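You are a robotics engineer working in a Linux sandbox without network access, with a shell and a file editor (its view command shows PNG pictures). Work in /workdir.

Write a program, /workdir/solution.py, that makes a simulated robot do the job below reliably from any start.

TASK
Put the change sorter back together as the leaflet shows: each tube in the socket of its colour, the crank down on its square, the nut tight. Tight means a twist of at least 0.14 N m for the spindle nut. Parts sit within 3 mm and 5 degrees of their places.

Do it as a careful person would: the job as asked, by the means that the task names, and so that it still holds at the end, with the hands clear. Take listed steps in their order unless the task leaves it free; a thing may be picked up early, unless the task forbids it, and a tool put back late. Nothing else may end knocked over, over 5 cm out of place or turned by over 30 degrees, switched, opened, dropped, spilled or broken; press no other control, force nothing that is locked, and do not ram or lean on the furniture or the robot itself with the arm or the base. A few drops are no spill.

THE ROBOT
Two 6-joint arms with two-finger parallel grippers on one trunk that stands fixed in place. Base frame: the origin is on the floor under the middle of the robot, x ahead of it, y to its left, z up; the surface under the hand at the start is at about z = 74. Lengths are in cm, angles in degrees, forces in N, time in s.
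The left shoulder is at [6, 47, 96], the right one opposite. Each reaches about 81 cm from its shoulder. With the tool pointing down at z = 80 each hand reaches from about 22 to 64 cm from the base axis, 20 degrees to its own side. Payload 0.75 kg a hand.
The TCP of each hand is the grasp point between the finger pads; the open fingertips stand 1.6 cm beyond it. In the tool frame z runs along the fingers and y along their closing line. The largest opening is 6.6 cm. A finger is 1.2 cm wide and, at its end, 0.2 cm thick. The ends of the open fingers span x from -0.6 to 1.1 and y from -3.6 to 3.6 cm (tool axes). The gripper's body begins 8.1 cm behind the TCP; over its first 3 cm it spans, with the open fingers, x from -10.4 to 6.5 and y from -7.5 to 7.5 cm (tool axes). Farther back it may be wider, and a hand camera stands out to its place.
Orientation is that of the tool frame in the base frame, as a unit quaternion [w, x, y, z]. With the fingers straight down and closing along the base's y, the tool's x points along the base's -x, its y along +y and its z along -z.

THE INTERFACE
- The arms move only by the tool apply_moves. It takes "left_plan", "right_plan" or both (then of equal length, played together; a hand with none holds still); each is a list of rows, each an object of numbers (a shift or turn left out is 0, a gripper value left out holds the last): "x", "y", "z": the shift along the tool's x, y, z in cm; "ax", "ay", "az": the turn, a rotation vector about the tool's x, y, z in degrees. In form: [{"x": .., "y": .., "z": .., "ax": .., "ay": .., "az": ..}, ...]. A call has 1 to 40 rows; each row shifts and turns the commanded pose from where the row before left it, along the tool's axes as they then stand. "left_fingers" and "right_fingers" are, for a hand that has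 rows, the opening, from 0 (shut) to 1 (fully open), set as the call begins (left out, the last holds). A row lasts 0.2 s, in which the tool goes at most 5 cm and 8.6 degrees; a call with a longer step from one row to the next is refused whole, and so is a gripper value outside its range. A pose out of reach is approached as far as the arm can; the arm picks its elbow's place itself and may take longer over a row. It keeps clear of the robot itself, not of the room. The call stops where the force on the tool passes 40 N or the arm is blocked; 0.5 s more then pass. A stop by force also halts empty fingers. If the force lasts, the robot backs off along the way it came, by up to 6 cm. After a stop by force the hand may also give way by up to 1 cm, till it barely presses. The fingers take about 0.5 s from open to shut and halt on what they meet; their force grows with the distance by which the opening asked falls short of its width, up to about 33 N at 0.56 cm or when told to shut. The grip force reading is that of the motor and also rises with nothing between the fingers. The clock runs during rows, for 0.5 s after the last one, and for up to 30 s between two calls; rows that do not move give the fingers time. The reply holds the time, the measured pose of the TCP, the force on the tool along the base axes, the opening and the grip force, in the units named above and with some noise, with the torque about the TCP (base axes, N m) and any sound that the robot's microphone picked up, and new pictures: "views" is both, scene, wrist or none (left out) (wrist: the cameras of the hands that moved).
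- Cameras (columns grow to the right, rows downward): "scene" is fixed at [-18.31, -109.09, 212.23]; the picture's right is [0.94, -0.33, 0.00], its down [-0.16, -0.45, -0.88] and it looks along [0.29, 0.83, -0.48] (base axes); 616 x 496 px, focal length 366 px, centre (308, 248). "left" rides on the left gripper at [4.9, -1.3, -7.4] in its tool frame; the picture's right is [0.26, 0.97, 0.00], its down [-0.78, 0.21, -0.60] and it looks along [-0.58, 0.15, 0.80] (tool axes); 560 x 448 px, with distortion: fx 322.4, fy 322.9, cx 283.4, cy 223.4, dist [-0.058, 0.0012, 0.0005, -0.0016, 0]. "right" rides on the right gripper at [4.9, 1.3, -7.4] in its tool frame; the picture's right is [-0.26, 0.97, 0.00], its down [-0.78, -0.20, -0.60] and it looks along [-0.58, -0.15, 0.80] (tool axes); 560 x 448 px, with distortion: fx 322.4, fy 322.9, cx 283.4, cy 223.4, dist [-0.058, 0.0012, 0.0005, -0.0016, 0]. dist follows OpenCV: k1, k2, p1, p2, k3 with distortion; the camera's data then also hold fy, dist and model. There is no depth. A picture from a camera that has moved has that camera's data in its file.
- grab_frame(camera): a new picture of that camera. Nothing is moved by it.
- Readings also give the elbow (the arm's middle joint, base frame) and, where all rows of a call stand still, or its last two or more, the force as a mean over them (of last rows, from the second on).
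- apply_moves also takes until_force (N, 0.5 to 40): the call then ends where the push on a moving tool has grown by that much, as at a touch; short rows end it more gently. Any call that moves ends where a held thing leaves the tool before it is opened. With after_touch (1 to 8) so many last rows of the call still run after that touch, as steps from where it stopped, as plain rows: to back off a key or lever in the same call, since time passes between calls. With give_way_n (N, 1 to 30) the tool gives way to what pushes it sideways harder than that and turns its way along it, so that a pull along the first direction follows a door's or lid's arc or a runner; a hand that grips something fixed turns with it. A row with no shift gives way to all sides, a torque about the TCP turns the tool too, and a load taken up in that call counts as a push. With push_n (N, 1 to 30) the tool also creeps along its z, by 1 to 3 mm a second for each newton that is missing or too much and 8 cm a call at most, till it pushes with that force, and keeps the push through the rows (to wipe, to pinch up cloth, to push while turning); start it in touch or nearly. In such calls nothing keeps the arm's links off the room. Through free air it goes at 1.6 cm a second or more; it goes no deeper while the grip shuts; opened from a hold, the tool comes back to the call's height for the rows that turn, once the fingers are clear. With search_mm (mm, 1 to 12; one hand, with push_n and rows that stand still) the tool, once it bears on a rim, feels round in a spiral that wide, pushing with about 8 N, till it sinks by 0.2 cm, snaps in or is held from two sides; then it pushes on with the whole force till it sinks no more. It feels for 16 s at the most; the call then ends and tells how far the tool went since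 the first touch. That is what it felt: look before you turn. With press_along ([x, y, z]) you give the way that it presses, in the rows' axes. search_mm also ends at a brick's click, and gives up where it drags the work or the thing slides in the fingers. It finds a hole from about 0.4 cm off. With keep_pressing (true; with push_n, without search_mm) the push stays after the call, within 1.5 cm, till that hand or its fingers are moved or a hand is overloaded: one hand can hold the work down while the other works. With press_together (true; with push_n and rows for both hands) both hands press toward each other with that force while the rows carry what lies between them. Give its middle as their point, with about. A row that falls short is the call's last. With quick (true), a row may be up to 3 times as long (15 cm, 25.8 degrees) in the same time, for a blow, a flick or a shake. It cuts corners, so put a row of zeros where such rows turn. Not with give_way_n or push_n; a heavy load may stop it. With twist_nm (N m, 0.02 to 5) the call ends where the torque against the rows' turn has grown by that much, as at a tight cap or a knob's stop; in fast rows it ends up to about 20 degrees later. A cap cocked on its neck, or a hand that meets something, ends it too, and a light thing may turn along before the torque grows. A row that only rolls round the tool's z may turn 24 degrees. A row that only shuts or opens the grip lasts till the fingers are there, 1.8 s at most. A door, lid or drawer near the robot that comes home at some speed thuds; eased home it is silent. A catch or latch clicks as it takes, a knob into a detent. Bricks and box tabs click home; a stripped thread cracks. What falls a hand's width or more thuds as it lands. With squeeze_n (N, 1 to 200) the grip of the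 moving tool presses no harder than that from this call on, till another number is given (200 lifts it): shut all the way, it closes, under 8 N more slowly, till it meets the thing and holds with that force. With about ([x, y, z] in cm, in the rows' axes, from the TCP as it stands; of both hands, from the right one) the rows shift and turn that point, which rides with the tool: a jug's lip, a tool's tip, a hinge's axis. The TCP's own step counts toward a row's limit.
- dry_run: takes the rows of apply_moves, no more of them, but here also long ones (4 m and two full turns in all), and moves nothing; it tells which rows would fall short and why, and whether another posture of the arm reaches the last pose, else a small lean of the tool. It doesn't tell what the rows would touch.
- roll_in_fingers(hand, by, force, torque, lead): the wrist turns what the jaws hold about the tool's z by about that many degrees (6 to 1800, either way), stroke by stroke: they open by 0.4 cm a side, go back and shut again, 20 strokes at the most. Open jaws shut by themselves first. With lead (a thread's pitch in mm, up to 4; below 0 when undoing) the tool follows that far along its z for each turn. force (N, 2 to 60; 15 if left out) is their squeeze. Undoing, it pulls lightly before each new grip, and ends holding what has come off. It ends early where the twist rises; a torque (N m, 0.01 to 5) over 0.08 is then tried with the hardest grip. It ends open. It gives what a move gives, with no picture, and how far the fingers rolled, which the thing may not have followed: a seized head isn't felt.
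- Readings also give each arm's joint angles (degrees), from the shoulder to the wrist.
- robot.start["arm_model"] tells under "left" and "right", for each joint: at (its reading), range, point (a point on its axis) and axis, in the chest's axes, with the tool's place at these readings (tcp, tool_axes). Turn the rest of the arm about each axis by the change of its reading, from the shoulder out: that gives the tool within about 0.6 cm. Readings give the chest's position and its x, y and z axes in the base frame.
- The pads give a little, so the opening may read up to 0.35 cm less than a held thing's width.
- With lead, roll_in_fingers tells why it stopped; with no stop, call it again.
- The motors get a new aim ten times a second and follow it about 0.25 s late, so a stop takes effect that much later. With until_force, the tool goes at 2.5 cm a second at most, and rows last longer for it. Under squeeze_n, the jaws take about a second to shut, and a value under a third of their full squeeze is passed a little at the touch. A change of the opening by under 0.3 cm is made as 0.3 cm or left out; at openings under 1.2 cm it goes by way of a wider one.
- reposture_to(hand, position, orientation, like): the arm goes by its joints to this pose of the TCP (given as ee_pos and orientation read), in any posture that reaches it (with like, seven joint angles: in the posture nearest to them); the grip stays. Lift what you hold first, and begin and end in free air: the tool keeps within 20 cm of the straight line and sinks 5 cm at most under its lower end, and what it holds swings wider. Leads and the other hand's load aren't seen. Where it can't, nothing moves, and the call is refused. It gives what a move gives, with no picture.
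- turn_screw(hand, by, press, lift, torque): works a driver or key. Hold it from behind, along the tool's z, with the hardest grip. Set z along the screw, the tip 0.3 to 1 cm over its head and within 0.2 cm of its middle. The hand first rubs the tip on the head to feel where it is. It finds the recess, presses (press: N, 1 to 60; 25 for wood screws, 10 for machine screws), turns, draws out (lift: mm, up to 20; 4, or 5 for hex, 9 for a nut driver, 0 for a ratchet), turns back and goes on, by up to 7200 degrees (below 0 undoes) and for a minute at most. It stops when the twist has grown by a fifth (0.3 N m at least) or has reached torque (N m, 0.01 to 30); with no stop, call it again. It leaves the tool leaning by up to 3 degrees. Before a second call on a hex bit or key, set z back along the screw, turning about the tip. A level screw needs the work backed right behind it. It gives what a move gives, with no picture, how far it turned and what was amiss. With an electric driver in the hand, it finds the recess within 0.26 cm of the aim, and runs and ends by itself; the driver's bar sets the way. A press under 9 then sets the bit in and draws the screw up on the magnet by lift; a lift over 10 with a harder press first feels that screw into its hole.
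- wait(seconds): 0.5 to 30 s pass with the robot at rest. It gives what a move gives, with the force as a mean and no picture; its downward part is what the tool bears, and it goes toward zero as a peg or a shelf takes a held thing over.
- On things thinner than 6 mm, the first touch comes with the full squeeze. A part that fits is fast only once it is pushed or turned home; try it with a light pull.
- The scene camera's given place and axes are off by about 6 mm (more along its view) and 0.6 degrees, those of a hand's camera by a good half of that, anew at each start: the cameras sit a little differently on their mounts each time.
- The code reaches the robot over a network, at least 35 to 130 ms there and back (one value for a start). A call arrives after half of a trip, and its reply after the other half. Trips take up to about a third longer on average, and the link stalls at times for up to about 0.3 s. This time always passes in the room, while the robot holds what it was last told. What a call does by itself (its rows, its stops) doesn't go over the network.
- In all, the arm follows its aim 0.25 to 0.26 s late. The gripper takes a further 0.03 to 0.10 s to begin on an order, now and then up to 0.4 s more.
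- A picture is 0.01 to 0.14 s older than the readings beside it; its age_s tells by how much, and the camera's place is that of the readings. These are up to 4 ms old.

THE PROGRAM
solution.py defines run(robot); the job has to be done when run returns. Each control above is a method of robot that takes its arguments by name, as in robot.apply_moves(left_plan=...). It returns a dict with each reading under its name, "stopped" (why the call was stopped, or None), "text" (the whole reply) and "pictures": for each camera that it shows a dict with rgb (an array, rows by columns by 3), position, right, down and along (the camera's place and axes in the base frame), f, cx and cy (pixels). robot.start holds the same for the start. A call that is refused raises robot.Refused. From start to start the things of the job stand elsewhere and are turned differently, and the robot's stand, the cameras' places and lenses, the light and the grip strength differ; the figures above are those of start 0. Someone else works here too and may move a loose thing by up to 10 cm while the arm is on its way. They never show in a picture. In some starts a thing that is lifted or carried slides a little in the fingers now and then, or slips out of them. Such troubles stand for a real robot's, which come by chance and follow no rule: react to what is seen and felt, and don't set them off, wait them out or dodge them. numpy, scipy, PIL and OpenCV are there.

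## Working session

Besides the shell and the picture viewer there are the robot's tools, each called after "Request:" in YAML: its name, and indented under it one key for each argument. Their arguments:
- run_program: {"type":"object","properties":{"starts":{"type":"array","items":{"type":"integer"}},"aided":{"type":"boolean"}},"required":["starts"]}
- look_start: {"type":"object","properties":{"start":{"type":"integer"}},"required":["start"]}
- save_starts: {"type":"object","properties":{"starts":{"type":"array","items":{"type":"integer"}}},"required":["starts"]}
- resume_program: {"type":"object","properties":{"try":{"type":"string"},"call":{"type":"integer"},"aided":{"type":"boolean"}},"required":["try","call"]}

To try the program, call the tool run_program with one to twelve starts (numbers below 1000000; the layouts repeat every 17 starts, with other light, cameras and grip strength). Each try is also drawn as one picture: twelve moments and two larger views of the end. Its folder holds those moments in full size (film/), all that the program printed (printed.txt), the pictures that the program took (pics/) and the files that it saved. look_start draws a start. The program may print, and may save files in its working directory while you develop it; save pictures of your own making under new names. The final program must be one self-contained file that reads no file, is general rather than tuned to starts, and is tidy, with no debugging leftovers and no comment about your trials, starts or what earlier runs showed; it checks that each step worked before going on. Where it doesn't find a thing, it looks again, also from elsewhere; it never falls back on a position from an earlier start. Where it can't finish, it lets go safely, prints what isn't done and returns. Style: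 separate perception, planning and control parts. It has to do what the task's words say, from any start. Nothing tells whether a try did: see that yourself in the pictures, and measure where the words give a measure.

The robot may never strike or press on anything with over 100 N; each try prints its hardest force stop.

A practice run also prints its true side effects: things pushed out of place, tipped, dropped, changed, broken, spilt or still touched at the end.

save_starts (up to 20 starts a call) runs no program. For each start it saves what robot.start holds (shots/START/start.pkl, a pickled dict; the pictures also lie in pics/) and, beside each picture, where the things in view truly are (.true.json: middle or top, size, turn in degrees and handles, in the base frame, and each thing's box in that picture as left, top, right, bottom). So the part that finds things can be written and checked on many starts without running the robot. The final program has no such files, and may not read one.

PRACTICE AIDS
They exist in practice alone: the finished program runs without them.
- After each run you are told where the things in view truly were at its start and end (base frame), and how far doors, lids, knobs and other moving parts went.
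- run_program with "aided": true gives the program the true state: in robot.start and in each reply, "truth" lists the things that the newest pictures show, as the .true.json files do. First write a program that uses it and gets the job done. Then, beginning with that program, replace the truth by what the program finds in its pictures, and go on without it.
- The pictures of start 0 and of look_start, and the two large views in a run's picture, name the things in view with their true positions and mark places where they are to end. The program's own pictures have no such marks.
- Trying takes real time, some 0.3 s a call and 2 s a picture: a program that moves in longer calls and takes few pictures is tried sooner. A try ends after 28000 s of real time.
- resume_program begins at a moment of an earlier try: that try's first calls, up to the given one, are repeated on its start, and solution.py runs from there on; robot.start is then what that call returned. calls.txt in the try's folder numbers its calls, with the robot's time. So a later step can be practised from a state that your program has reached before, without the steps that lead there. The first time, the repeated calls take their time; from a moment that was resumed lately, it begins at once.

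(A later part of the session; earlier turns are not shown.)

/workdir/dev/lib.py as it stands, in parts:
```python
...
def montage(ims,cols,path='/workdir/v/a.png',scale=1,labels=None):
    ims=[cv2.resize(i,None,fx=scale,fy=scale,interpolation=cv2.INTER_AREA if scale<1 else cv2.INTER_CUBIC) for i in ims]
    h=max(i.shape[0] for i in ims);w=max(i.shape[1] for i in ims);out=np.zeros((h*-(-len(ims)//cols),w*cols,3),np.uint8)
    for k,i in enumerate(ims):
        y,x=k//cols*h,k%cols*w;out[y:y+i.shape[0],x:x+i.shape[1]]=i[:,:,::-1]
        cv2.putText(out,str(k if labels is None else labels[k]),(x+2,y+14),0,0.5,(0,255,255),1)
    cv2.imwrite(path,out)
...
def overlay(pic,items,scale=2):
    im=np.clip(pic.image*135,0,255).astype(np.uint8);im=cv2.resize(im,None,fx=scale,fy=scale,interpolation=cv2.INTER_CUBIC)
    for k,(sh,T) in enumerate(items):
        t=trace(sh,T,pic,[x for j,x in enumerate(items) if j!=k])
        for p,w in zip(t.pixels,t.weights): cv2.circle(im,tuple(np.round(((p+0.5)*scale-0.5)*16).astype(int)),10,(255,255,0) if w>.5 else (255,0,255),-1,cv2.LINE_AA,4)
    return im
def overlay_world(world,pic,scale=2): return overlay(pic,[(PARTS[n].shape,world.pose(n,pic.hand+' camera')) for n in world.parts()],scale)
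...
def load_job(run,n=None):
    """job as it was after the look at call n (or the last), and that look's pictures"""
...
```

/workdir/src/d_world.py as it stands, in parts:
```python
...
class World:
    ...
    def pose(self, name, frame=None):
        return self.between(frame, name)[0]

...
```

```bash
cd /workdir; grep -n -i "shield" src/b_parts.py; cat dev/t_slide*.py | head -120; grep -h "slid " runs/06[0-6]*/log.txt | head -40
```

```text
99:def shield_part():
183:         'stand': stand_part(), 'shield': shield_part(), 'nut': nut_part(), 'crank': crank_part()}
202:SQUARE, SHIELD_ENDS = list(product((-1, 1), repeat=2)), [(-8.2, 0), (8.2, 0)]
203:STAND_SEAT = Seat('stand', shift(z=STAND_FLOOR), 180, [Ledge(1.75, SHIELD_ENDS, 5)])
208:    'shield': Seat('base', shift(0, SLOT_Y, PLATE_TOP), 180, [Ledge(POST_TOP - PLATE_TOP, SHIELD_ENDS, 5)], 1.7),
from lib import *
def looks(run):
    R=records(run);src=open('/workdir/dev/rec.py').read();src=src[src.index('def _restore'):src.index('def checkpoint')];exec(src,globals())
    reply=None
    for x in R:
        if x[0]=='apply_moves': reply=x[2]
        if x[0]=='note' and x[1]=='look':
            yield x[2],reply
def job(L,reply):
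    class Rb: start=reply
    j=_restore(Rb,L['state']);return j,[j.bench.vision.develop(h,reply['pictures'][h]) for h in HANDS if h in reply['pictures']]
def sight_at(v,picture,name,move,slack):
    camera, shape = picture.hand + ' camera', PARTS[name].shape
    expected = v.world.pose(name, camera) @ move
    spread = v.world.doubt(name, camera) + 4 * World.MODEL_ERROR + slack
    others = v.others(picture, name, expected)
    pose, score = seek_outline(shape, expected, spread, picture, others, v.random)
    return fit_outline(shape, pose, expected, spread, picture, others) if np.isfinite(score) else None
if __name__=='__main__':
    run,name,a,b=sys.argv[1],sys.argv[2],int(sys.argv[3]),int(sys.argv[4])
    for L,reply in looks(run):
        if a<=L['n']<=b:
            j,pics=job(L,reply);v=j.bench.vision
            for p in pics:
                if not j.world.knows(name): continue
                t=time.time();s0=v.sight(p,name)
                if not s0: continue
                out=[]
                for dx in np.arange(-9,9.1,1.5):
                    s=sight_at(v,p,name,shift(dx),covariance((0.6,0.15,0.05),(0.3,1,2)))
                    if s: out.append((s.edges*s.colours,(inverse(s0.pose)@s.pose)[0,3],s.shown,s.edges,s.colours))
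                out.sort(reverse=True)
                print(L['n'],p.hand,'%.2f/%.2f/%.2f'%(s0.shown,s0.edges,s0.colours),' | '.join('%.1f: %.2f/%.2f/%.2f'%o[1:] for o in out[:4]),'%.2fs'%(time.time()-t))
from t_slide import *
for run in sys.argv[1:]:
    cnt=0
    for L,reply in looks(run):
        names=[n for h,n,s in L['log'] if n in('rail','shield') and n not in L['state']['vision']['fitted']]
        if not names or L['state']['vision']['rough']: continue
        j,pics=job(L,reply);v=j.bench.vision
        for p in pics:
            for name in set(names):
                if not j.world.knows(name) or np.linalg.norm(j.world.pose(name,p.hand+' camera')[:3,3])>62: continue
                s0=v.sight(p,name)
                if not s0 or s0.shown<0.12: continue
                cnt+=1;out=[(0.0,s0)]
                for dx in np.arange(-9,9.1,1.5):
                    s=sight_at(v,p,name,shift(dx),covariance((0.6,0.15,0.05),(0.3,1,2)))
                    if s: out.append(((inverse(s0.pose)@s.pose)[0,3],s))
                near=max([o for o in out if abs(o[0])<1],key=lambda o:worth_of(o[1]));far=max([o for o in out if abs(o[0])>=1 and is_good(o[1])],key=lambda o:worth_of(o[1]),default=None)
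                if far and worth_of(far[1])>1.06*worth_of(near[1]):
                    print(run[-3:],L['n'],p.hand,name,j.world.holders[name],*['%.1f: %.2f/%.2f/%.2f'%(d,*s[3:]) for d,s in (near,far)],'ratio %.2f de %.2f'%(worth_of(far[1])/max(worth_of(near[1]),1e-3),far[1].edges-near[1].edges),flush=True)
    print(run,cnt,flush=True)
201  517 slid rail -6.54 (0.40784982935153585, np.float64(0.596104986487361), np.float32(0.8333333)) (0.5758564437194127, np.float64(0.733968182544726), np.float32(1.0))
133  335 slid shield -4.47 (0.5878220140515222, np.float64(0.35500926750750045), np.float32(0.95969915)) (0.46547314578005117, np.float64(0.7171966262958076), np.float32(1.0))
 34   90 slid shield -1.28 (0.602803738317757, np.float64(0.5461992929153797), np.float32(0.7380859)) (0.5373831775700935, np.float64(0.6288183126694937), np.float32(0.8911133))
117  268 slid shield -5.28 (0.6042154566744731, np.float64(0.12729189103500452), np.float32(0.27801615)) (0.6144859813084113, np.float64(0.4587939062733747), np.float32(0.88343394))
122  282 slid shield -8.53 (0.26976744186046514, np.float64(0.5651150914478614), 0.6) (0.5854214123006833, np.float64(0.6935203905974974), np.float32(0.83618605))
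154  330 slid shield 2.43 (0.5700934579439252, np.float64(0.15259385346282686), np.float32(0.6974284)) (0.4726775956284153, np.float64(0.6615586324729869), np.float32(1.0))
155  378 slid shield -6.01 (0.37236533957845436, np.float64(0.6062565700342104), np.float32(0.9530806)) (0.38257575757575757, np.float64(0.7097521530532369), np.float32(1.0))
155  378 slid shield 4.80 (0.7283372365339579, np.float64(0.45909226896287253), np.float32(0.7553491)) (0.6135831381733021, np.float64(0.7108676791567675), np.float32(0.9804042))
```

```bash
cd /workdir; sed -n 95,135p src/b_parts.py; cat > dev/t433.py <<'E'
from lib import *
run='066_start433'
j0,p0=load_job(run,115)
j,p=load_job(run,117)
w=j.world
print('in hand 115',j0.world.pose('shield','left'));print('117',w.pose('shield','left'))
ims=[overlay(p0[0],[],1.4),overlay_world(j0.world,p0[0],1.4)]
w.poses['shield']=j0.world.poses['shield']
for pic in p: ims+= [overlay(pic,[],1.4),overlay_world(w,pic,1.4)]
montage(ims,2)
E
cd dev; python3 t433.py
```

```text
    plate = Box((-7.5, 7.5), (-2.97, 2.97), (0, 0.35), WOOD)
    return Part(Shape(0.3, plate, *blocks), 180, (WOOD, (0, 0, 0.5), 1.5), 70)


def shield_part():
    shape = Shape(0.25, Box((-8.2, 8.2), (-0.19, 0.19), (6.42, 7.61), BLACK),
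                  Box((-8.2, 8.2), (-0.19, 0.19), (0, 6.42), GLASS, 0))
    grasps = [grasp for x in (0, -2, 2, -4, 4, -5.5, 5.5)
              for grasp in pinches((x, 0, STRIP_LEVEL), 0, 0.4, 3.2, 0.5, (x / 4) ** 2, 70)]
    rim = np.array([(x, 0, 0) for x in range(-7, 8)] + [(x, 0, z) for x in (-8.2, 8.2) for z in range(1, 6)])
    outward = np.where(rim[:, 2:] > 0, np.sign(rim) * [0.7, 0, 0], [0, 0, -0.7])
    marks = [Marks(TINT, rim - outward, rim + outward, np.array([0, side, 0])) for side in (-1, 1)]
    spares = [grasp for x in (0, -2.5, 2.5, -5, 5, -7, 7)
              for grasp in pinches((x, 0, STRIP_LEVEL), 0, 0.4, 2.4, 0.9, 2 + (x / 4) ** 2, 50)]
    for (angle, half), x in product(((180, 3.8), (90, 8.2), (-90, 8.2)), (-3, 0, 3)):
        hinge = shift(z=3.8) @ turn('y', angle) @ shift(z=-half)
        spares += [grasp._replace(pose=hinge @ grasp.pose, hinge=hinge)
                   for grasp in pinches((x, 0, 2 * half - 0.9), 0, 0.4, 2.4, 0.9, 6, 45)]
    return Part(shape, 180, (BLACK, (0, 0, STRIP_LEVEL), 1.5), 14, grasps, 0, marks, Righting(spares))


def rail_part():
    holes = [Hole((x, 0.83), radius - 0.205, 0.47) for _, x, radius in TUBES.values()]
    holes += [Hole((side * PIN_X, 0.83), 0.37, 0.47) for side in (-1, 1)]
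    shape = Shape(0.3, Box((-9.1, 9.1), (-2.57, 2.57), (0, 0.47), STEEL),
                  Box((-9.1, 9.1), (-2.57, -2.21), (0.45, 1.6), YELLOW),
                  Box((-9.1, 9.1), (2.29, 2.57), (0.37, 1.29), STEEL), *holes)
    grasps = [grasp for x in (0, -2.5, 2.5, -5, 5)
              for grasp in pinches((x, -2.39, 1.2), 0, 0.36, 2.2, 1.1, (x / 4) ** 2)]
    spares = []
    for side, height in ((-1, 1.6), (1, 1.29)):
        wall = shift(0, 2.4 * side, height / 2) @ turn('x', -90 * side)
        spares += fan(wall, range(-45, 46, 15), height, height + 2, 0.6)
    return Part(shape, 360, (YELLOW, (0, -2.39, 1.2), 1.5), 14, grasps, righting=Righting(spares, (90, -90)))


def bowl_part():
    spout = [Box((-1.53, 1.53), (-7.44, -7.16), (0.06, 1.34), RED),
             Box((-1.48, 1.48), (-7.39, -5.0), (0, 0.3), RED, 0)]
    spout += [Box((side * 1.26, side * 1.53), (-7.44, -5.0), (0.06, 1.34), RED) for side in (-1, 1)]
    shape = Shape(0.3, Ring((0, 0), 4.915, 5.25, (0.06, 3.8), CREAM, 0.04),
in hand 115 [[-0.67 -0.   -0.75  2.55]
 [-0.    1.    0.   -0.02]
 [ 0.75  0.   -0.67  8.25]
 [ 0.    0.    0.    1.  ]]
117 [[-0.58  0.14 -0.81  6.42]
 [ 0.21  0.98  0.01  0.19]
 [ 0.79 -0.16 -0.59  4.49]
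 [ 0.    0.    0.    1.  ]]
```

View /workdir/v/a.png

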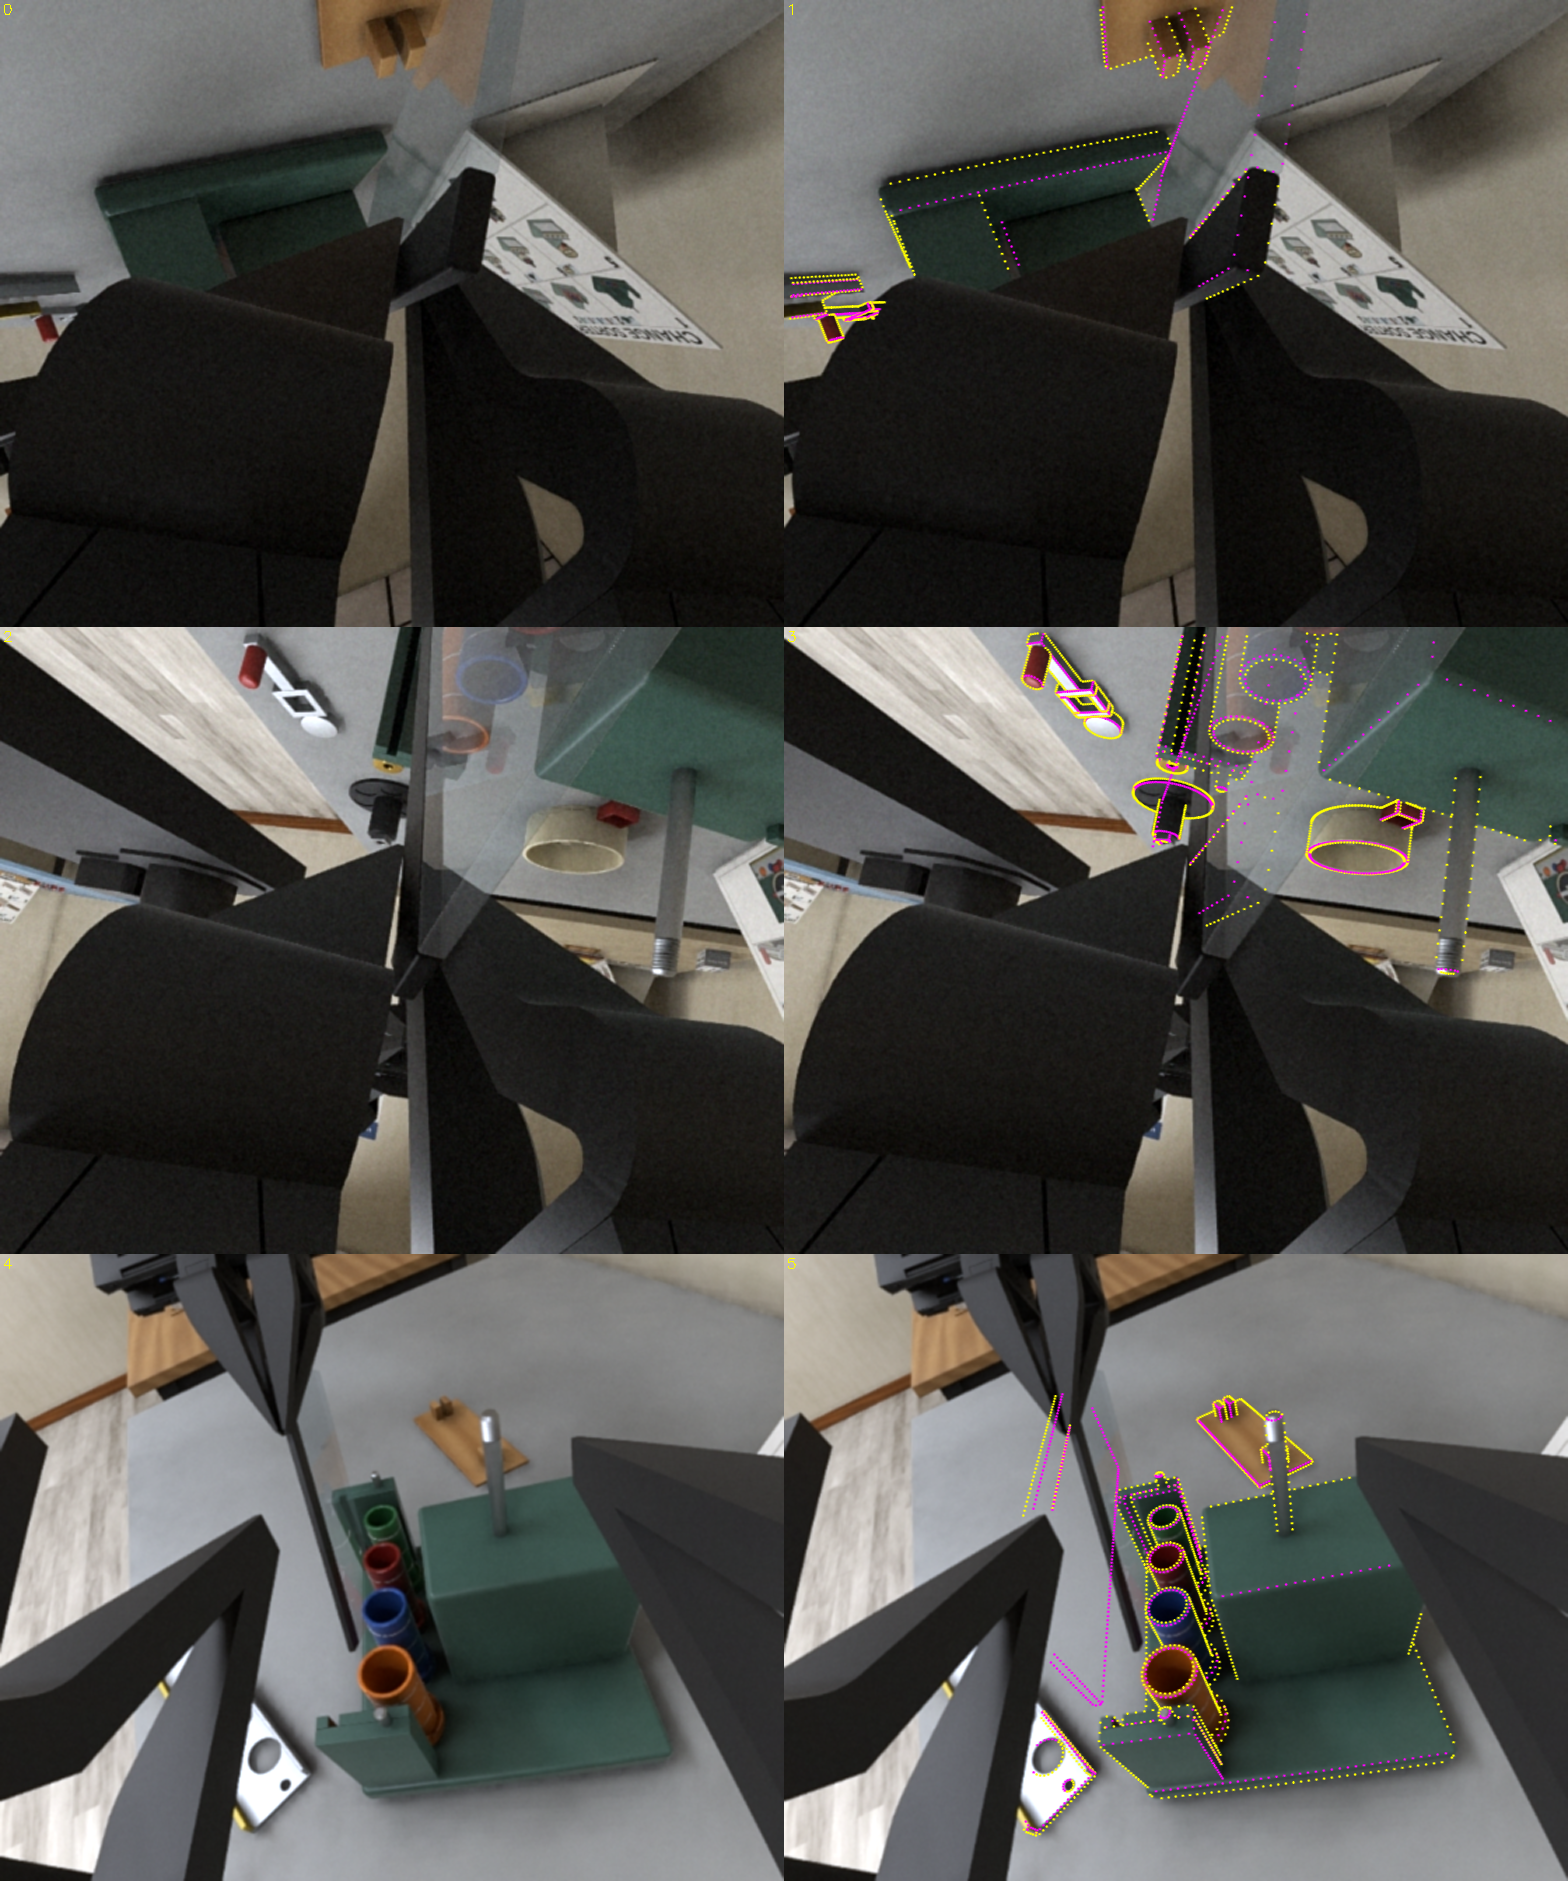

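```bash
cd /workdir; cp -r src src_old14; python3 dev/final.py; cmp solution.py dev/final_065.py; wc -l solution.py; cat dev/final.py; cat dev/e28.py; cat dev/mk.sh
```

```text
2959 solution.py
"""builds the final solution.py: src without the dev notes"""
import glob,re,ast,sys
s=''.join(open(f).read() for f in sorted(glob.glob('/workdir/src/*.py')))
s=re.sub(r'(?m)^\s*(note|checkpoint)\(.*\)\n','',s) if False else ''.join(l for l in s.splitlines(True) if not re.match(r'\s*(note\(|checkpoint\(|self\.log\b)',l))
s=re.sub(r"except Trouble as trouble:\n(?!\s*print)","except Trouble:\n",s)
s=re.sub(r'\n\n+(# =+\n# )',r'\n\n\n\1',s)
ast.parse(s);open(sys.argv[1] if sys.argv[1:] else '/workdir/solution.py','w').write(s)
# dev: full job with logs; resumes
RESUME={}
def run(robot):
    try:
        if robot.start['clock']>5:
            import re
            r,n,todo=RESUME[int(re.search(r'start(\d+)',_os.getcwd()).group(1))]
            j=begin(robot,(r,n));j.bench.vision.searches={}
            for a in j.bench.arms.values(): a.take_over()
            j.recover()
            if j.bench.vision.searches: j.bench.look('right')
            try:
                for n in todo: j.fit(n);checkpoint('done '+n)
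            except (Trouble,Defeat) as e: note('TROUBLE',e)
            j.withdraw()
        else:
            undone=begin(robot).run();note('UNDONE',undone);print('undone',undone)
    except Exception: note(_tb.format_exc());print('CRASH')
#!/bin/sh
cd /workdir; cat src/*.py dev/rec.py $1 > solution.py; python3 -c "import ast;ast.parse(open('solution.py').read())"
```

Request:
run_program:
  starts: [441]

```text
start 441: the program ran to its end; ended at 1045 s after 454 calls; force stops 0; side effects: none; picture: runs/067_start441/film.png
truly, at the start (base frame, cm): change sorter base middle [52.0, 4.5, 83.5], turned 173.0 degrees; dime tube middle [60.0, 20.9, 77.7], turned 7.0 degrees; penny tube middle [53.0, 22.3, 77.7], turned -159.0 degrees; nickel tube middle [35.2, 17.9, 77.7], turned -147.0 degrees; quarter tube middle [31.1, 11.4, 77.7], turned 56.0 degrees; front shield middle [50.7, 35.2, 78.2], turned -108.0 degrees; coin rail middle [39.6, 37.8, 74.8], turned -83.0 degrees; hopper bowl middle [54.7, -14.1, 75.9], turned -102.0 degrees; pocket disc middle [60.9, -35.8, 76.7], turned 93.0 degrees; hand crank middle [36.3, -21.0, 75.6], turned -51.0 degrees; spindle nut middle [48.2, -29.4, 74.7], turned 129.0 degrees
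truly, at the end (base frame, cm): change sorter base middle [52.0, 4.4, 83.5], turned 173.0 degrees; dime tube middle [58.2, 9.0, 79.7], turned 16.0 degrees; penny tube middle [54.8, 9.4, 79.7], turned 91.0 degrees; nickel tube middle [51.1, 9.9, 79.7], turned -125.0 degrees; quarter tube middle [47.1, 10.4, 79.7], turned 156.0 degrees; coin rail middle [52.8, 10.6, 84.6], turned 172.0 degrees; hopper bowl middle [51.8, 3.1, 87.7], turned 174.0 degrees; pocket disc middle [51.9, 2.7, 89.0], turned 54.0 degrees; hand crank middle [51.5, 2.0, 92.5], turned -126.0 degrees; shield stand middle [50.7, 35.2, 75.1], turned -108.0 degrees
The change sorter is together and its nut is tight.
```

```bash
cd /workdir; cmp solution.py dev/final_065.py && echo same; diff -r src src_old14 && echo srcsame; sed -n 1,175p src/d_world.py
```

```text
same
srcsame


# =============================================================================
# Perception: where the hands and the parts truly are
# =============================================================================

TABLE_LEVEL = 74.0
WORK_AREA = np.array([[16, -56], [86, 62]])
TABLE_SPOTS = np.array([(x, y, 0) for x in np.arange(19, 83, 3.0) for y in np.arange(-52, 58, 3.0)])


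def covariance(lengths, angles):
    """Covariance of a twist with these standard deviations."""
    return np.diag(np.r_[np.broadcast_to(lengths, 3), np.radians(np.broadcast_to(angles, 3))] ** 2)


def on_table(length, angle, pose=np.eye(4)):
    """Covariance of a part at this pose that may slide and turn on the table."""
    tilt = 0.05 if is_standing(pose) else 3
    carry = np.kron(np.eye(2), pose[:3, :3].T)
    return carry @ covariance((length, length, tilt / 20), (tilt, tilt, angle)) @ carry.T


def upright(pose):
    """The pose stood upright at z = 0."""
    return shift(*pose[:2, 3]) @ turn('z', yaw_of(pose))


def is_standing(pose):
    """Whether a part at this pose over the table stands on it as it should."""
    return lean_of(pose) < 5 and abs(pose[2, 3]) < 0.2


class World:
    """A Kalman filter over the errors of both arms and the poses of the parts.

    Each pose is kept in the frame of its holder: the table, a hand or another part.
    """

    OFFSETS = np.array([1.3, 0.6, 0.6, 2.7, 2.2, 3.2])
    GIVE = np.array([0, 0.4, 0.6, 0.3, 0.3, 0])
    FLEX = np.array([0.1, 0.1, 0.12, 0.15, 0.15, 0.15])
    FLEX_TRAVEL = 40.0
    MODEL_ERROR = covariance(0.012, 0.12)
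    TIP_ERROR = covariance((1.0, 1.0, 0.25), 90)       # how far the TCP is from where it is read

    def __init__(self, start):
        cameras = [hand + ' camera' for hand in HANDS]
        sizes = {**dict.fromkeys(HANDS, 18), **dict.fromkeys(['table', *cameras, *PARTS], 6)}
        ends = np.cumsum(list(sizes.values()))
        self.slots = {name: slice(end - size, end) for (name, size), end in zip(sizes.items(), ends)}
        self.spread = np.zeros((ends[-1],) * 2)
        self.linkages = {hand: Linkage(hand) for hand in HANDS}
        self.holders, self.poses, self.joints, self.openings = {}, {}, {}, {}
        self.put('table', None, shift(z=TABLE_LEVEL), covariance((0, 0, 0.3), 0))
        for hand, camera in zip(HANDS, cameras):
            self.put(camera, hand, CAMERA_MOUNT[hand], covariance(0.25, 0.4))
            self.joints[hand] = read_joints(hand, start)
            self._block(hand)[:] = np.diag(np.r_[self.OFFSETS, self.GIVE, self.FLEX] ** 2)
            self.observe(None, hand, self.pose(hand), np.linalg.inv(self.TIP_ERROR))
        self.read(start)

    def _block(self, name):
        return self.spread[self.slots[name], self.slots[name]]

    def _map(self, name, rows):
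        """Makes the errors of one name this linear function of all the errors."""
        change = np.eye(len(self.spread))
        change[self.slots[name]] = rows
        self.spread = change @ self.spread @ change.T

    def read(self, reply):
        """Takes in the readings of a reply."""
        for hand in HANDS:
            joints = read_joints(hand, reply)
            kept = np.exp(-np.abs(joints - self.joints[hand]).max() / self.FLEX_TRAVEL)
            self.linkages[hand].errors[2] *= kept
            self._map(hand, np.eye(len(self.spread))[self.slots[hand]] * np.repeat([1, 1, kept], 6)[:, None])
            self._block(hand)[12:, 12:] += np.diag(self.FLEX ** 2) * (1 - kept ** 2)
            self.joints[hand], self.openings[hand] = joints, reply[hand + '_gripper_width']

    def locate(self, name):
        """A pose in the base frame, and the twist there that each of the errors gives it."""
        motion = np.zeros((6, len(self.spread)))
        if name is None:
            return np.eye(4), motion
        if name in HANDS:
            frames, pose = self.linkages[name].chain(self.joints[name])
            twists = joint_twists(frames)
            motion[:, self.slots[name]] = np.hstack([twists, twists * joint_loads(self.joints[name]), twists])
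        else:
            holder, motion = self.locate(self.holders[name])
            pose = holder @ self.poses[name]
            motion[:, self.slots[name]] = adjoint(pose)
        return pose, motion

    def between(self, frame, name):
        """A pose in the frame of another, and the twist in its own axes that each error gives it."""
        (origin, origin_motion), (pose, motion) = self.locate(frame), self.locate(name)
        return inverse(origin) @ pose, adjoint(inverse(pose)) @ (motion - origin_motion)

    def pose(self, name, frame=None):
        return self.between(frame, name)[0]

    def doubt(self, name, frame=None):
        """Covariance of a pose in the frame of another."""
        motion = self.between(frame, name)[1]
        return motion @ self.spread @ motion.T

    def knows(self, name):
        """Whether the place of a thing, and of all that holds it, is known."""
        return name is None or name in HANDS or (name in self.holders and self.knows(self.holders[name]))

    def parts(self):
        return [name for name in PARTS if self.knows(name)]

    def put(self, name, holder, pose, spread):
        self.holders[name], self.poses[name] = holder, pose
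        self._map(name, 0)
        self._block(name)[:] = spread

    def forget(self, name):
        del self.holders[name], self.poses[name]

    def loosen(self, name, spread):
        self._block(name)[:] += spread

    def unsettle(self, share):
        """Doubts the arms' errors and the base's place anew, by this share of the doubt at the start."""
        for hand in HANDS:
            self._block(hand)[:6, :6] += np.diag(share * self.OFFSETS) ** 2
        self.loosen('table', covariance((0, 0, 0.3 * share), 0))
        self.loosen('base', on_table(share, 3 * share))

    def play(self, name, slide, give=0.0):
        """Covariance of how a held part slides and swings on the pads, and how they give."""
        carry = adjoint(inverse(self.poses[name]) @ shift(z=0.7))
        return carry @ covariance((slide, give, slide), (10 * give, 25 * slide, 10 * give)) @ carry.T

    def hand_over(self, name, holder, spread):
        """Gives a part, where it is, to another holder."""
        self.poses[name], motion = self.between(holder, name)
        self.holders[name] = holder
        self._map(name, motion)
        self.loosen(name, spread)

    def observe(self, frame, name, pose, information, gradient=0):
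        """Takes in what is known of a pose in the frame of another."""
        total, identity = np.zeros(len(self.spread)), np.eye(len(self.spread))
        for _ in range(3):
            estimate, motion = self.between(frame, name)
            pull = motion.T @ (gradient - information @ pose_twist(inverse(pose) @ estimate))
            damping = np.linalg.inv(identity + self.spread @ motion.T @ information @ motion)
            step = damping @ (self.spread @ pull - total)
            total += step
            for hand in HANDS:
                self.linkages[hand].errors += step[self.slots[hand]].reshape(3, 6)
            for body in self.poses:
                self.poses[body] = self.poses[body] @ twist_pose(step[self.slots[body]])
        spread = damping @ self.spread
        self.spread = (spread + spread.T) / 2

    def take_in(self, hand, name, sighting, error=MODEL_ERROR):
        """Takes in a sighting by a hand's camera, which may be off by an error of this covariance."""
        share = np.linalg.inv(np.eye(6) + sighting.information @ error)
        self.observe(hand + ' camera', name, sighting.pose, share @ sighting.information, share @ sighting.gradient)

    def balls(self, hand):
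        """Centres and radii of balls that cover an arm, without its fingers."""
        return self.linkages[hand].balls(self.joints[hand], BODY_BALLS)


def is_good(seen):
    return seen is not None and seen.edges > 0.42 and seen.colours > np.interp(seen.edges, [0.45, 0.6], [0.5, 0.25])
```

```bash
cd /workdir; sed -n 1,94p src/b_parts.py; sed -n 135,230p src/b_parts.py; sed -n 498,620p src/d_world.py
```

```text
# =============================================================================
# Models of the parts
# =============================================================================
# Each part's frame has its origin on the underside and z up. On the base, x runs
# along the row of sockets and -y is the front.

ANY, GLASS, TEAL, GREEN, RED, BLUE, ORANGE, YELLOW, CREAM, BLACK, BRASS, WOOD, STEEL = range(13)

FEET, PLATE_TOP, POST_TOP, TOWER_TOP, LUG_TOP = 0.22, 1.97, 9.74, 11.75, 12.44
SOCKET_Y, SOCKET_TOP, SLOT_Y = -5.31, 3.0, -7.905
SPINDLE, SPINDLE_TOP = (0, 1.73), 19.0
PIN_X, PIN_TOP, FOOT_CIRCLE = 8.41, 11.0, 11.0
TUBE_HEIGHT, TUBE_RINGS = 7.48, (2.4, 4.4, 6.4)
STAND_FLOOR, STRIP_LEVEL = 0.4, 7.0
BOWL_FLOOR, HUB_TOP, SQUARE_TOP = 0.43, 4.57, 5.37
KNOB_X, CRANK_PLAY = 5.64, 9.0
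# Colour, place of the socket along the row, and radius of each tube.
TUBES = {'quarter tube': (ORANGE, 5.60, 1.455), 'dime tube': (GREEN, -5.60, 1.135),
         'nickel tube': (BLUE, 1.71, 1.30), 'penny tube': (RED, -2.00, 1.19)}
ROUND = 15          # the step of the turns that are tried for a round part
FALLEN = 55         # the lean beyond which a part does not settle on its foot

# pose: the tool in the part's frame; width: of the part between the pads;
# opening: of the fingers on the way in; cost: how much it is to be avoided;
# hinge: a frame on the part's opposite edge, with x along it and z towards the hand.
Grasp = namedtuple('Grasp', 'pose width opening cost hinge', defaults=[np.eye(4)])
# Pairs of points, facing along the normals, at the first of which a channel of the picture reads higher.
Marks = namedtuple('Marks', 'channel higher lower normals')
TINT, SATURATION, BRIGHTNESS = range(3)
# For a part that has fallen over. grasps: more of them; sides: the turns about x at which it can lie;
# tilts: those from which it settles on its foot.
Righting = namedtuple('Righting', 'grasps sides tilts', defaults=[(), (), (0, 20, -20, 35, -35, 50, -50)])
# symmetry: the turn about z that leaves the part the same; key: a colour to seek it by, and
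# where on the part, give or take, its middle lies; patch: how much of it shows, in square cm;
# swivel: how far it may turn about z as the fingers shut on it; marks: what tells its ends apart.
Part = namedtuple('Part', 'shape symmetry key patch grasps swivel marks righting',
                  defaults=[(), 0, (), Righting()])


def pinches(point, heading, width, opening, depth, cost=0.0, steepest=50):
    """Grasps that close across the heading and lean along it, with the point on the pads."""
    grasps = []
    for way, lean in product((0, 180), range(-steepest, steepest + 1, 5)):
        if abs(lean) > 20 or lean % 10 == 0:
            pose = (shift(*point) @ turn('z', heading + way) @ turn('y', -lean) @ DOWN
                    @ shift(-0.2 * depth, 0, -depth))
            grasps.append(Grasp(pose, width, opening, cost + (lean / 30) ** 2 + 0.3 * (lean < 0)))
    return grasps


def fan(frame, leans, width, opening, depth, cost=2.0):
    """Grasps that close along the y of a frame, at its origin, and lean from its z."""
    pad = DOWN @ shift(-0.2 * depth, 0, -depth)
    return [Grasp(frame @ turn('y', lean) @ turn('z', way) @ pad, width, opening, cost)
            for lean, way in product(leans, (0, 180))]


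def base_part():
    pieces = [Box((-9.5, 9.5), (-9.0, 9.0), (FEET, PLATE_TOP), TEAL, 0.49),
              Box((-3.38, 3.38), (-2.6, 8.42), (1.37, TOWER_TOP), TEAL, 0.4),
              Ring(SPINDLE, 0, 0.39, (TOWER_TOP - 0.3, 18.87), STEEL, 0.25)]
    for colour, x, radius in TUBES.values():
        pieces.append(Ring((x, SOCKET_Y), radius + 0.07, radius + 0.36, (PLATE_TOP, SOCKET_TOP), colour, 0))
    for side in (-1, 1):
        post = (1.67, POST_TOP)
        pieces += [Box((side * 0.91, side * 1.5), (7.24, 8.32), (TOWER_TOP - 0.3, LUG_TOP), TEAL, 0.08),
                   Box((side * 7.73, side * 8.27), (-7.66, -4.21), post, TEAL),
                   Box((side * 7.73, side * 8.27), (-8.79, -8.15), post, TEAL),
                   Box((side * 8.27, side * 9.11), (-8.79, -4.21), post, TEAL),
                   Ring((side * PIN_X, SOCKET_Y + 0.02), 0, 0.305, (POST_TOP - 0.2, 10.87), STEEL, 0.2)]
    return Part(Shape(0.45, *pieces), 360, (TEAL, (0, 0.5, 4.5), 3.5), 380)


def tube_part(colour, radius):
    shape = Shape(0.25, Ring((0, 0), 0, radius, (0, TUBE_HEIGHT), colour, 0.04),
                  Hole((0, 0), radius - 0.2, TUBE_HEIGHT))
    grasps = pinches((0, 0, TUBE_HEIGHT - 0.7), 0, 2 * radius, 2 * radius + 2.2, 0.8, steepest=70)
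    grasps += pinches((0, 0, TUBE_HEIGHT - 0.4), 0, 2 * radius, 2 * radius + 2.2, 1.15, 4, 65)
    radial, up = turn('z', np.arange(0, 360, 20))[:, :3, 0], np.array([0, 0, 1])
    marks = [Marks(SATURATION, radius * radial + (TUBE_HEIGHT - level) * up, radius * radial + level * up, radial)
             for level in TUBE_RINGS]
    marks.append(Marks(BRIGHTNESS, (radius - 0.1) * radial + TUBE_HEIGHT * up, 0.3 * radial + TUBE_HEIGHT * up, up))
    spares = [grasp for level in (1.0, 3.0, 5.0, 6.5) for grasp in
              fan(shift(z=level) @ turn('z', 90), range(30, 181, 15), 2 * radius, 2 * radius + 1.8, 0.8)]
    spares += [grasp for level in (2.5, 5.0) for grasp in
               fan(shift(z=level) @ turn('z', 90), range(45, 136, 15), 2 * radius, 2 * radius + 1.0, 1.4, 7)]
    return Part(shape, ROUND, (colour, (0, 0, TUBE_HEIGHT / 2), 0.8), 14, grasps, 0, marks,
                Righting(spares, (90, -90), (0,)))


def stand_part():
    blocks = [Box((x * 4.71, x * 6.27), (y * 0.275, y * 1.03), (0.25, 2.15), WOOD)
              for x, y in product((-1, 1), repeat=2)]
    shape = Shape(0.3, Ring((0, 0), 4.915, 5.25, (0.06, 3.8), CREAM, 0.04),
                  Ring((0, 0), 0.476, 5.21, (0, BOWL_FLOOR), CREAM, 0),
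                  Box((-0.79, 0.79), (5.0, 6.6), (0, 0.45), CREAM), *spout)
    grasps = [grasp for angle in range(0, 360, 15)
              for grasp in pinches(turn('z', angle)[:3, :3] @ [5.08, 0, 2.8], angle + 90, 0.34, 2.6, 0.6)]
    lip = np.array([(x, -7.3, 1.34) for x in (-1.4, -0.5, 0.5, 1.4)])
    marks = [Marks(SATURATION, lip, lip * [0, 0.5, 0.3], np.array([0, 0, 1])),
             Marks(SATURATION, lip * [0.8, 0.9, 0], lip * [0.8, 0.6, 0], np.array([0, 0, -1]))]
    spares = fan(shift(0, -6.7, 0.7) @ turn('z', -90), range(90, 181, 10), 3.06, 5.0, 0.6)
    return Part(shape, 360, (CREAM, (0, 0, 2.2), 1.2), 95, grasps, 3, marks, Righting(spares, (180,)))


def disc_part():
    shape = Shape(0.22, Ring((0, 0), 0, 4.6, (0, 0.41), BLACK),
                  Ring((0, 0), 0, 1.52, (0.2, HUB_TOP), BLACK),
                  Box((-0.9, 0.9), (-0.9, 0.9), (HUB_TOP - 0.2, SQUARE_TOP), STEEL),
                  Hole((0, 0), 0.47, SQUARE_TOP))
    grasps = [grasp for heading in range(0, 90, ROUND)
              for grasp in pinches((0, 0, 3.6), heading, 3.05, 5.2, 0.6, steepest=60)]
    spares = [grasp for heading in range(0, 90, ROUND) for grasp in
              fan(turn('z', heading) @ shift(0, 4.0, 0.2) @ turn('x', -90), range(-40, 41, 20), 0.41, 2.6, 0.5)]
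    return Part(shape, 90, (BLACK, (0, 0, 0.8), 1.2), 60, grasps, 3, righting=Righting(spares))


def crank_part():
    frame = [box for side in (-1, 1)
             for box in (Box((side * 0.99, side * 1.6), (-1.6, 1.6), (0, 0.78), STEEL),
                         Box((-0.99, 0.99), (side * 0.99, side * 1.6), (0, 0.78), STEEL))]
    shape = Shape(0.2, Box((1.6, 6.42), (-0.59, 0.59), (0, 0.75), STEEL),
                  Ring((KNOB_X, 0), 0, 0.69, (0.75, 3.12), RED, 0.08),
                  Ring((-3.1, 0), 0, 1.57, (0, 0.79), STEEL), *frame)
    spares = fan(shift(KNOB_X, 0, 2.1) @ turn('z', 90), range(-130, 131, 10), 1.38, 3.2, 1.0)
    for side in (-1, 1):
        spares += fan(shift(0, 1.1 * side, 0.39) @ turn('x', -90 * side), range(-50, 51, 10), 0.78, 2.8, 0.9)
    return Part(shape, 360, (RED, (KNOB_X, 0, 2.0), 0.4), 3, pinches((0, 0, 0.5), 0, 3.2, 5.0, 1.25),
                righting=Righting(spares, (111, -111)))


def nut_part():
    shape = Shape(0.14, Ring((0, 0), 0.45, 1.4, (0.1, 1.3), BRASS))
    grasps = pinches((0, 0, 1.0), 0, 2.8, 4.6, 1.1, steepest=70)
    spares = fan(shift(z=0.7) @ turn('z', 90), range(50, 181, 10), 2.8, 4.6, 1.1)
    return Part(shape, ROUND, (BRASS, (0, 0, 0.9), 0.4), 7, grasps, righting=Righting(spares, (90, -90, 180)))


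# Those that a picture shows most surely come first.
PARTS = {'base': base_part(), 'bowl': bowl_part(), 'disc': disc_part(), 'rail': rail_part(),
         **{name: tube_part(colour, radius) for name, (colour, _, radius) in TUBES.items()},
         'stand': stand_part(), 'shield': shield_part(), 'nut': nut_part(), 'crank': crank_part()}
HUB_SQUARE = Shape(0.1, Box((-0.9, 0.9), (-0.9, 0.9), (HUB_TOP, SQUARE_TOP), STEEL))
POST_GRASPS = {(x, SOCKET_Y, 0): pinches((x, -6.3, POST_TOP - 1.1), 90, 1.38, 3.4, 0.6)
               + [grasp for heading in (30, 60, 120, 150)
                  for grasp in pinches((x, SOCKET_Y, POST_TOP + 0.8), heading, 0.61, 2.6, 1.2, 5)]
               for x in (-PIN_X, PIN_X)}
KNOB_GRASPS = [grasp for heading in range(0, 180, ROUND)
               for grasp in pinches((KNOB_X, 0, 2.4), heading, 1.38, 3.4, 1.1, steepest=60)]

# Where a part may catch on its way down. height: above its place; corners: where on its underside;
# tilt: how far its near side is dipped to find the way in; swing: how far it is turned aside at first;
# lead: how far beyond its place it is set down; draw: how far short of it the hand then aims.
Ledge = namedtuple('Ledge', 'height corners tilt swing lead draw', defaults=[[(0, 0)], 0, 0, 0.17, 0.2])
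# host: what takes the part; pose: its place in the host's frame; turns: the turn about z between
# equal places; slide: the last stretch, which it may go by itself; thread: how far down it is screwed from there;
# stance: how the part is tilted in that place; awkwardness: what each of the equal places costs later on.
Seat = namedtuple('Seat', 'host pose turns ledges slide thread stance awkwardness', defaults=[(), 0, 0, np.eye(4), 0])
DISC_LEVEL = TOWER_TOP + BOWL_FLOOR
THREAD_TOP, THREAD_LENGTH, THREAD_PITCH = 18.57, 0.76, 0.125
SQUARE, SHIELD_ENDS = list(product((-1, 1), repeat=2)), [(-8.2, 0), (8.2, 0)]
STAND_SEAT = Seat('stand', shift(z=STAND_FLOOR), 180, [Ledge(1.75, SHIELD_ENDS, 5)])
# In the leaflet's order.
SEATS = {
    **{name: Seat('base', shift(x, SOCKET_Y, PLATE_TOP), ROUND, [Ledge(SOCKET_TOP - PLATE_TOP, SQUARE, 6)])
       for name, (_, x, _) in TUBES.items()},
    'shield': Seat('base', shift(0, SLOT_Y, PLATE_TOP), 180, [Ledge(POST_TOP - PLATE_TOP, SHIELD_ENDS, 5)], 1.7),
    'rail': Seat('base', shift(0, SOCKET_Y - 0.81, POST_TOP), 360,
                 [Ledge(PIN_TOP - POST_TOP, [(-PIN_X, 0.83), (PIN_X, 0.83)])]),
    'bowl': Seat('base', shift(*SPINDLE, TOWER_TOP), 360,
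                 [Ledge(SPINDLE_TOP - TOWER_TOP), Ledge(THREAD_TOP - TOWER_TOP),
                  Ledge(LUG_TOP - TOWER_TOP, [(0, 6)], swing=2)]),
    'disc': Seat('base', shift(*SPINDLE, DISC_LEVEL), ROUND, [Ledge(SPINDLE_TOP - DISC_LEVEL)]),
    'crank': Seat('disc', shift(z=HUB_TOP), 90, [Ledge(SQUARE_TOP - HUB_TOP, SQUARE, -6, 0.9, 0.11, 0.5)]),
    'nut': Seat('base', shift(*SPINDLE, THREAD_TOP), 5, [Ledge(SPINDLE_TOP - THREAD_TOP)], thread=THREAD_LENGTH),
}
        depths = (level - camera[2, 3]) / np.minimum(rays[:, 2], -1e-3)
        places = camera[:3, 3] + depths[:, None] * rays
        shares = areas * (depths / picture.lens.focal[0]) ** 2 / PARTS[name].patch
        usable = ((depths < 70) & (shares > 0.15) & (shares < 3.5)
                  & ((places[:, :2] > WORK_AREA[0]) & (places[:, :2] < WORK_AREA[1])).all(1))
        for other in world.parts():
            if other != name:
                local, shape = transform(world.pose('table', other), places), PARTS[other].shape
                usable &= ((local < shape.low - 0.3) | (local > shape.high + 0.3))[:, :2].any(1)
        return places[usable][:4]

    def guesses(self, picture, name):
        """Poses on the table near which a part may stand; one that was lost may not have moved."""
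        part, key = PARTS[name], np.array(PARTS[name].key[1])
        for place, yaw in product(self.seeds(picture, name, key[2]), range(0, part.symmetry, 20)):
            yield shift(*place) @ turn('z', yaw) @ shift(*-key)
        if name in self.last_poses:
            yield upright(self.last_poses[name])

    def discover(self, picture, name):
        """The best sighting of a part anywhere on the table."""
        part, camera = PARTS[name], picture.hand + ' camera'
        table, table_doubt = self.world.pose('table', camera), self.world.doubt('table', camera)
        key, slack, guesses = shift(*part.key[1]), part.key[2], []
        for guess in self.guesses(picture, name):
            carry, ray = adjoint(inverse(guess)), unit(inverse(table @ guess @ key)[:3, 3])
            free = carry @ table_doubt @ carry.T + on_table(30, 9, guess)
            across = (np.eye(3) - np.outer(ray, ray)) @ adjoint(inverse(key))[:3] / slack
            spread = np.linalg.inv(np.linalg.inv(free) + across.T @ across)
            others = self.others(picture, name, table @ guess)
            guesses.append((*seek_outline(part.shape, table @ guess, spread, picture, others, self.random),
                            spread, others))
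        sightings = []
        for pose, _, spread, others in sorted(guesses, key=lambda guess: -guess[1])[:3]:
            pose, _ = seek_outline(part.shape, pose, spread / 3, picture, others, self.random)
            sightings.append(fit_outline(part.shape, pose, pose, spread, picture, others))
        return max(filter(None, sightings), key=worth_of, default=None)

    def find(self, picture, name):
        """Seeks a part anywhere on the table; tells if it was found."""
        world, seen = self.world, self.discover(picture, name)
        shown, colours = (0.4, 0.5) if name == 'base' else (0.8, 0.7)
        if not is_good(seen) or seen.shown < shown or seen.colours < colours:
            return False
        world.put(name, 'table', upright(world.pose(picture.hand + ' camera', 'table') @ seen.pose), on_table(20, 30))
        self.take_in(picture, name, seen)
        return True

    def retrieve(self, picture, name):
        """Goes on with the search for a lost part; tells if it was found."""
        standing, camera = self.discover(picture, name), self.world.pose(picture.hand + ' camera', 'table')
        fit = self.searches[name].add(picture, [camera @ standing.pose] if is_good(standing) else [])
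        if fit:
            if fit.host == 'table' and is_standing(fit.pose):
                self.world.put(name, 'table', upright(fit.pose), on_table(0.3, 3))
            else:
                self.world.put(name, fit.host, self.world.pose('table', fit.host) @ fit.pose, covariance(0.2, 2.5))
            del self.searches[name]
            note('found', name, fit.host, fit.pose[:3, 3], 'z', fit.pose[:3, 2], 'yaw', yaw_of(fit.pose), fit.worth)
        return bool(fit)

    def lose(self, name):
        """Forgets where a part is; one that can be picked up may have come to lie in any pose."""
        note('lose', name)
        world = self.world
        poses = {each: world.pose(each) for each in world.parts()}
        if name in SEATS:
            self.searches[name] = Search(world, name, self.random)
        world.forget(name)
        self.last_poses.update({each: pose for each, pose in poses.items() if not world.knows(each)})
        self.misses[name] = 0

    def read(self, picture):
        """Follows the known parts and seeks the missing ones; tells of each if it was seen, or None if in doubt."""
        world, verdicts = self.world, {}
        for name in PARTS:
            if world.knows(name):
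                verdicts[name] = self.track(picture, name)
            elif name not in (*world.poses, *self.searches) and (name == 'base' or world.knows('base')):
                verdicts[name] = self.find(picture, name) or None
        for name in list(self.searches) if world.knows('base') else ():
            verdicts[name] = self.retrieve(picture, name) or None
        return verdicts

    def update(self, pictures):
        """Reads the pictures of one look; returns the names of the parts that were seen."""
        readings = [(picture.hand, *item) for picture in pictures for item in self.read(picture).items()]
        askew = {self.world.holders[name] for _, name, verdict in readings if verdict is False}
        verdicts = {}
        for hand, name, verdict in readings:
            # What hangs askew in a hand may hide any of the loose parts from its camera.
            unsure = verdict is False and hand in askew and self.is_loose(name)
            verdicts.setdefault(name, []).append(None if unsure else verdict)
        if 'rail' in self.fitted and any(verdicts.get('rail', ())):
            for name in ('base', *TUBES):       # the rail shows where these are, which it largely hides
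                verdicts[name].append(True)
        for name, verdict in verdicts.items():
            self.misses[name] = 0 if any(verdict) else self.misses[name] + verdict.count(False)
        return {name for name, verdict in verdicts.items() if any(verdict)}

    def get_bearings(self, reply, pictures):
        """Reads the pictures of one of the first looks; after the last, all of them again and in full trust."""
        for picture in pictures:
            self.calibrate(picture)
        self.first_looks.append((reply, [picture.hand for picture in pictures]))
        seen = self.update(pictures)
        if len(self.first_looks) == self.ROUGH_LOOKS:
            self.rough, self.misses = False, dict.fromkeys(PARTS, 0)
            for reply, hands in self.first_looks:
                self.world.read(reply)
                seen = self.update([self.develop(hand, reply['pictures'][hand]) for hand in hands])
        return seen
```

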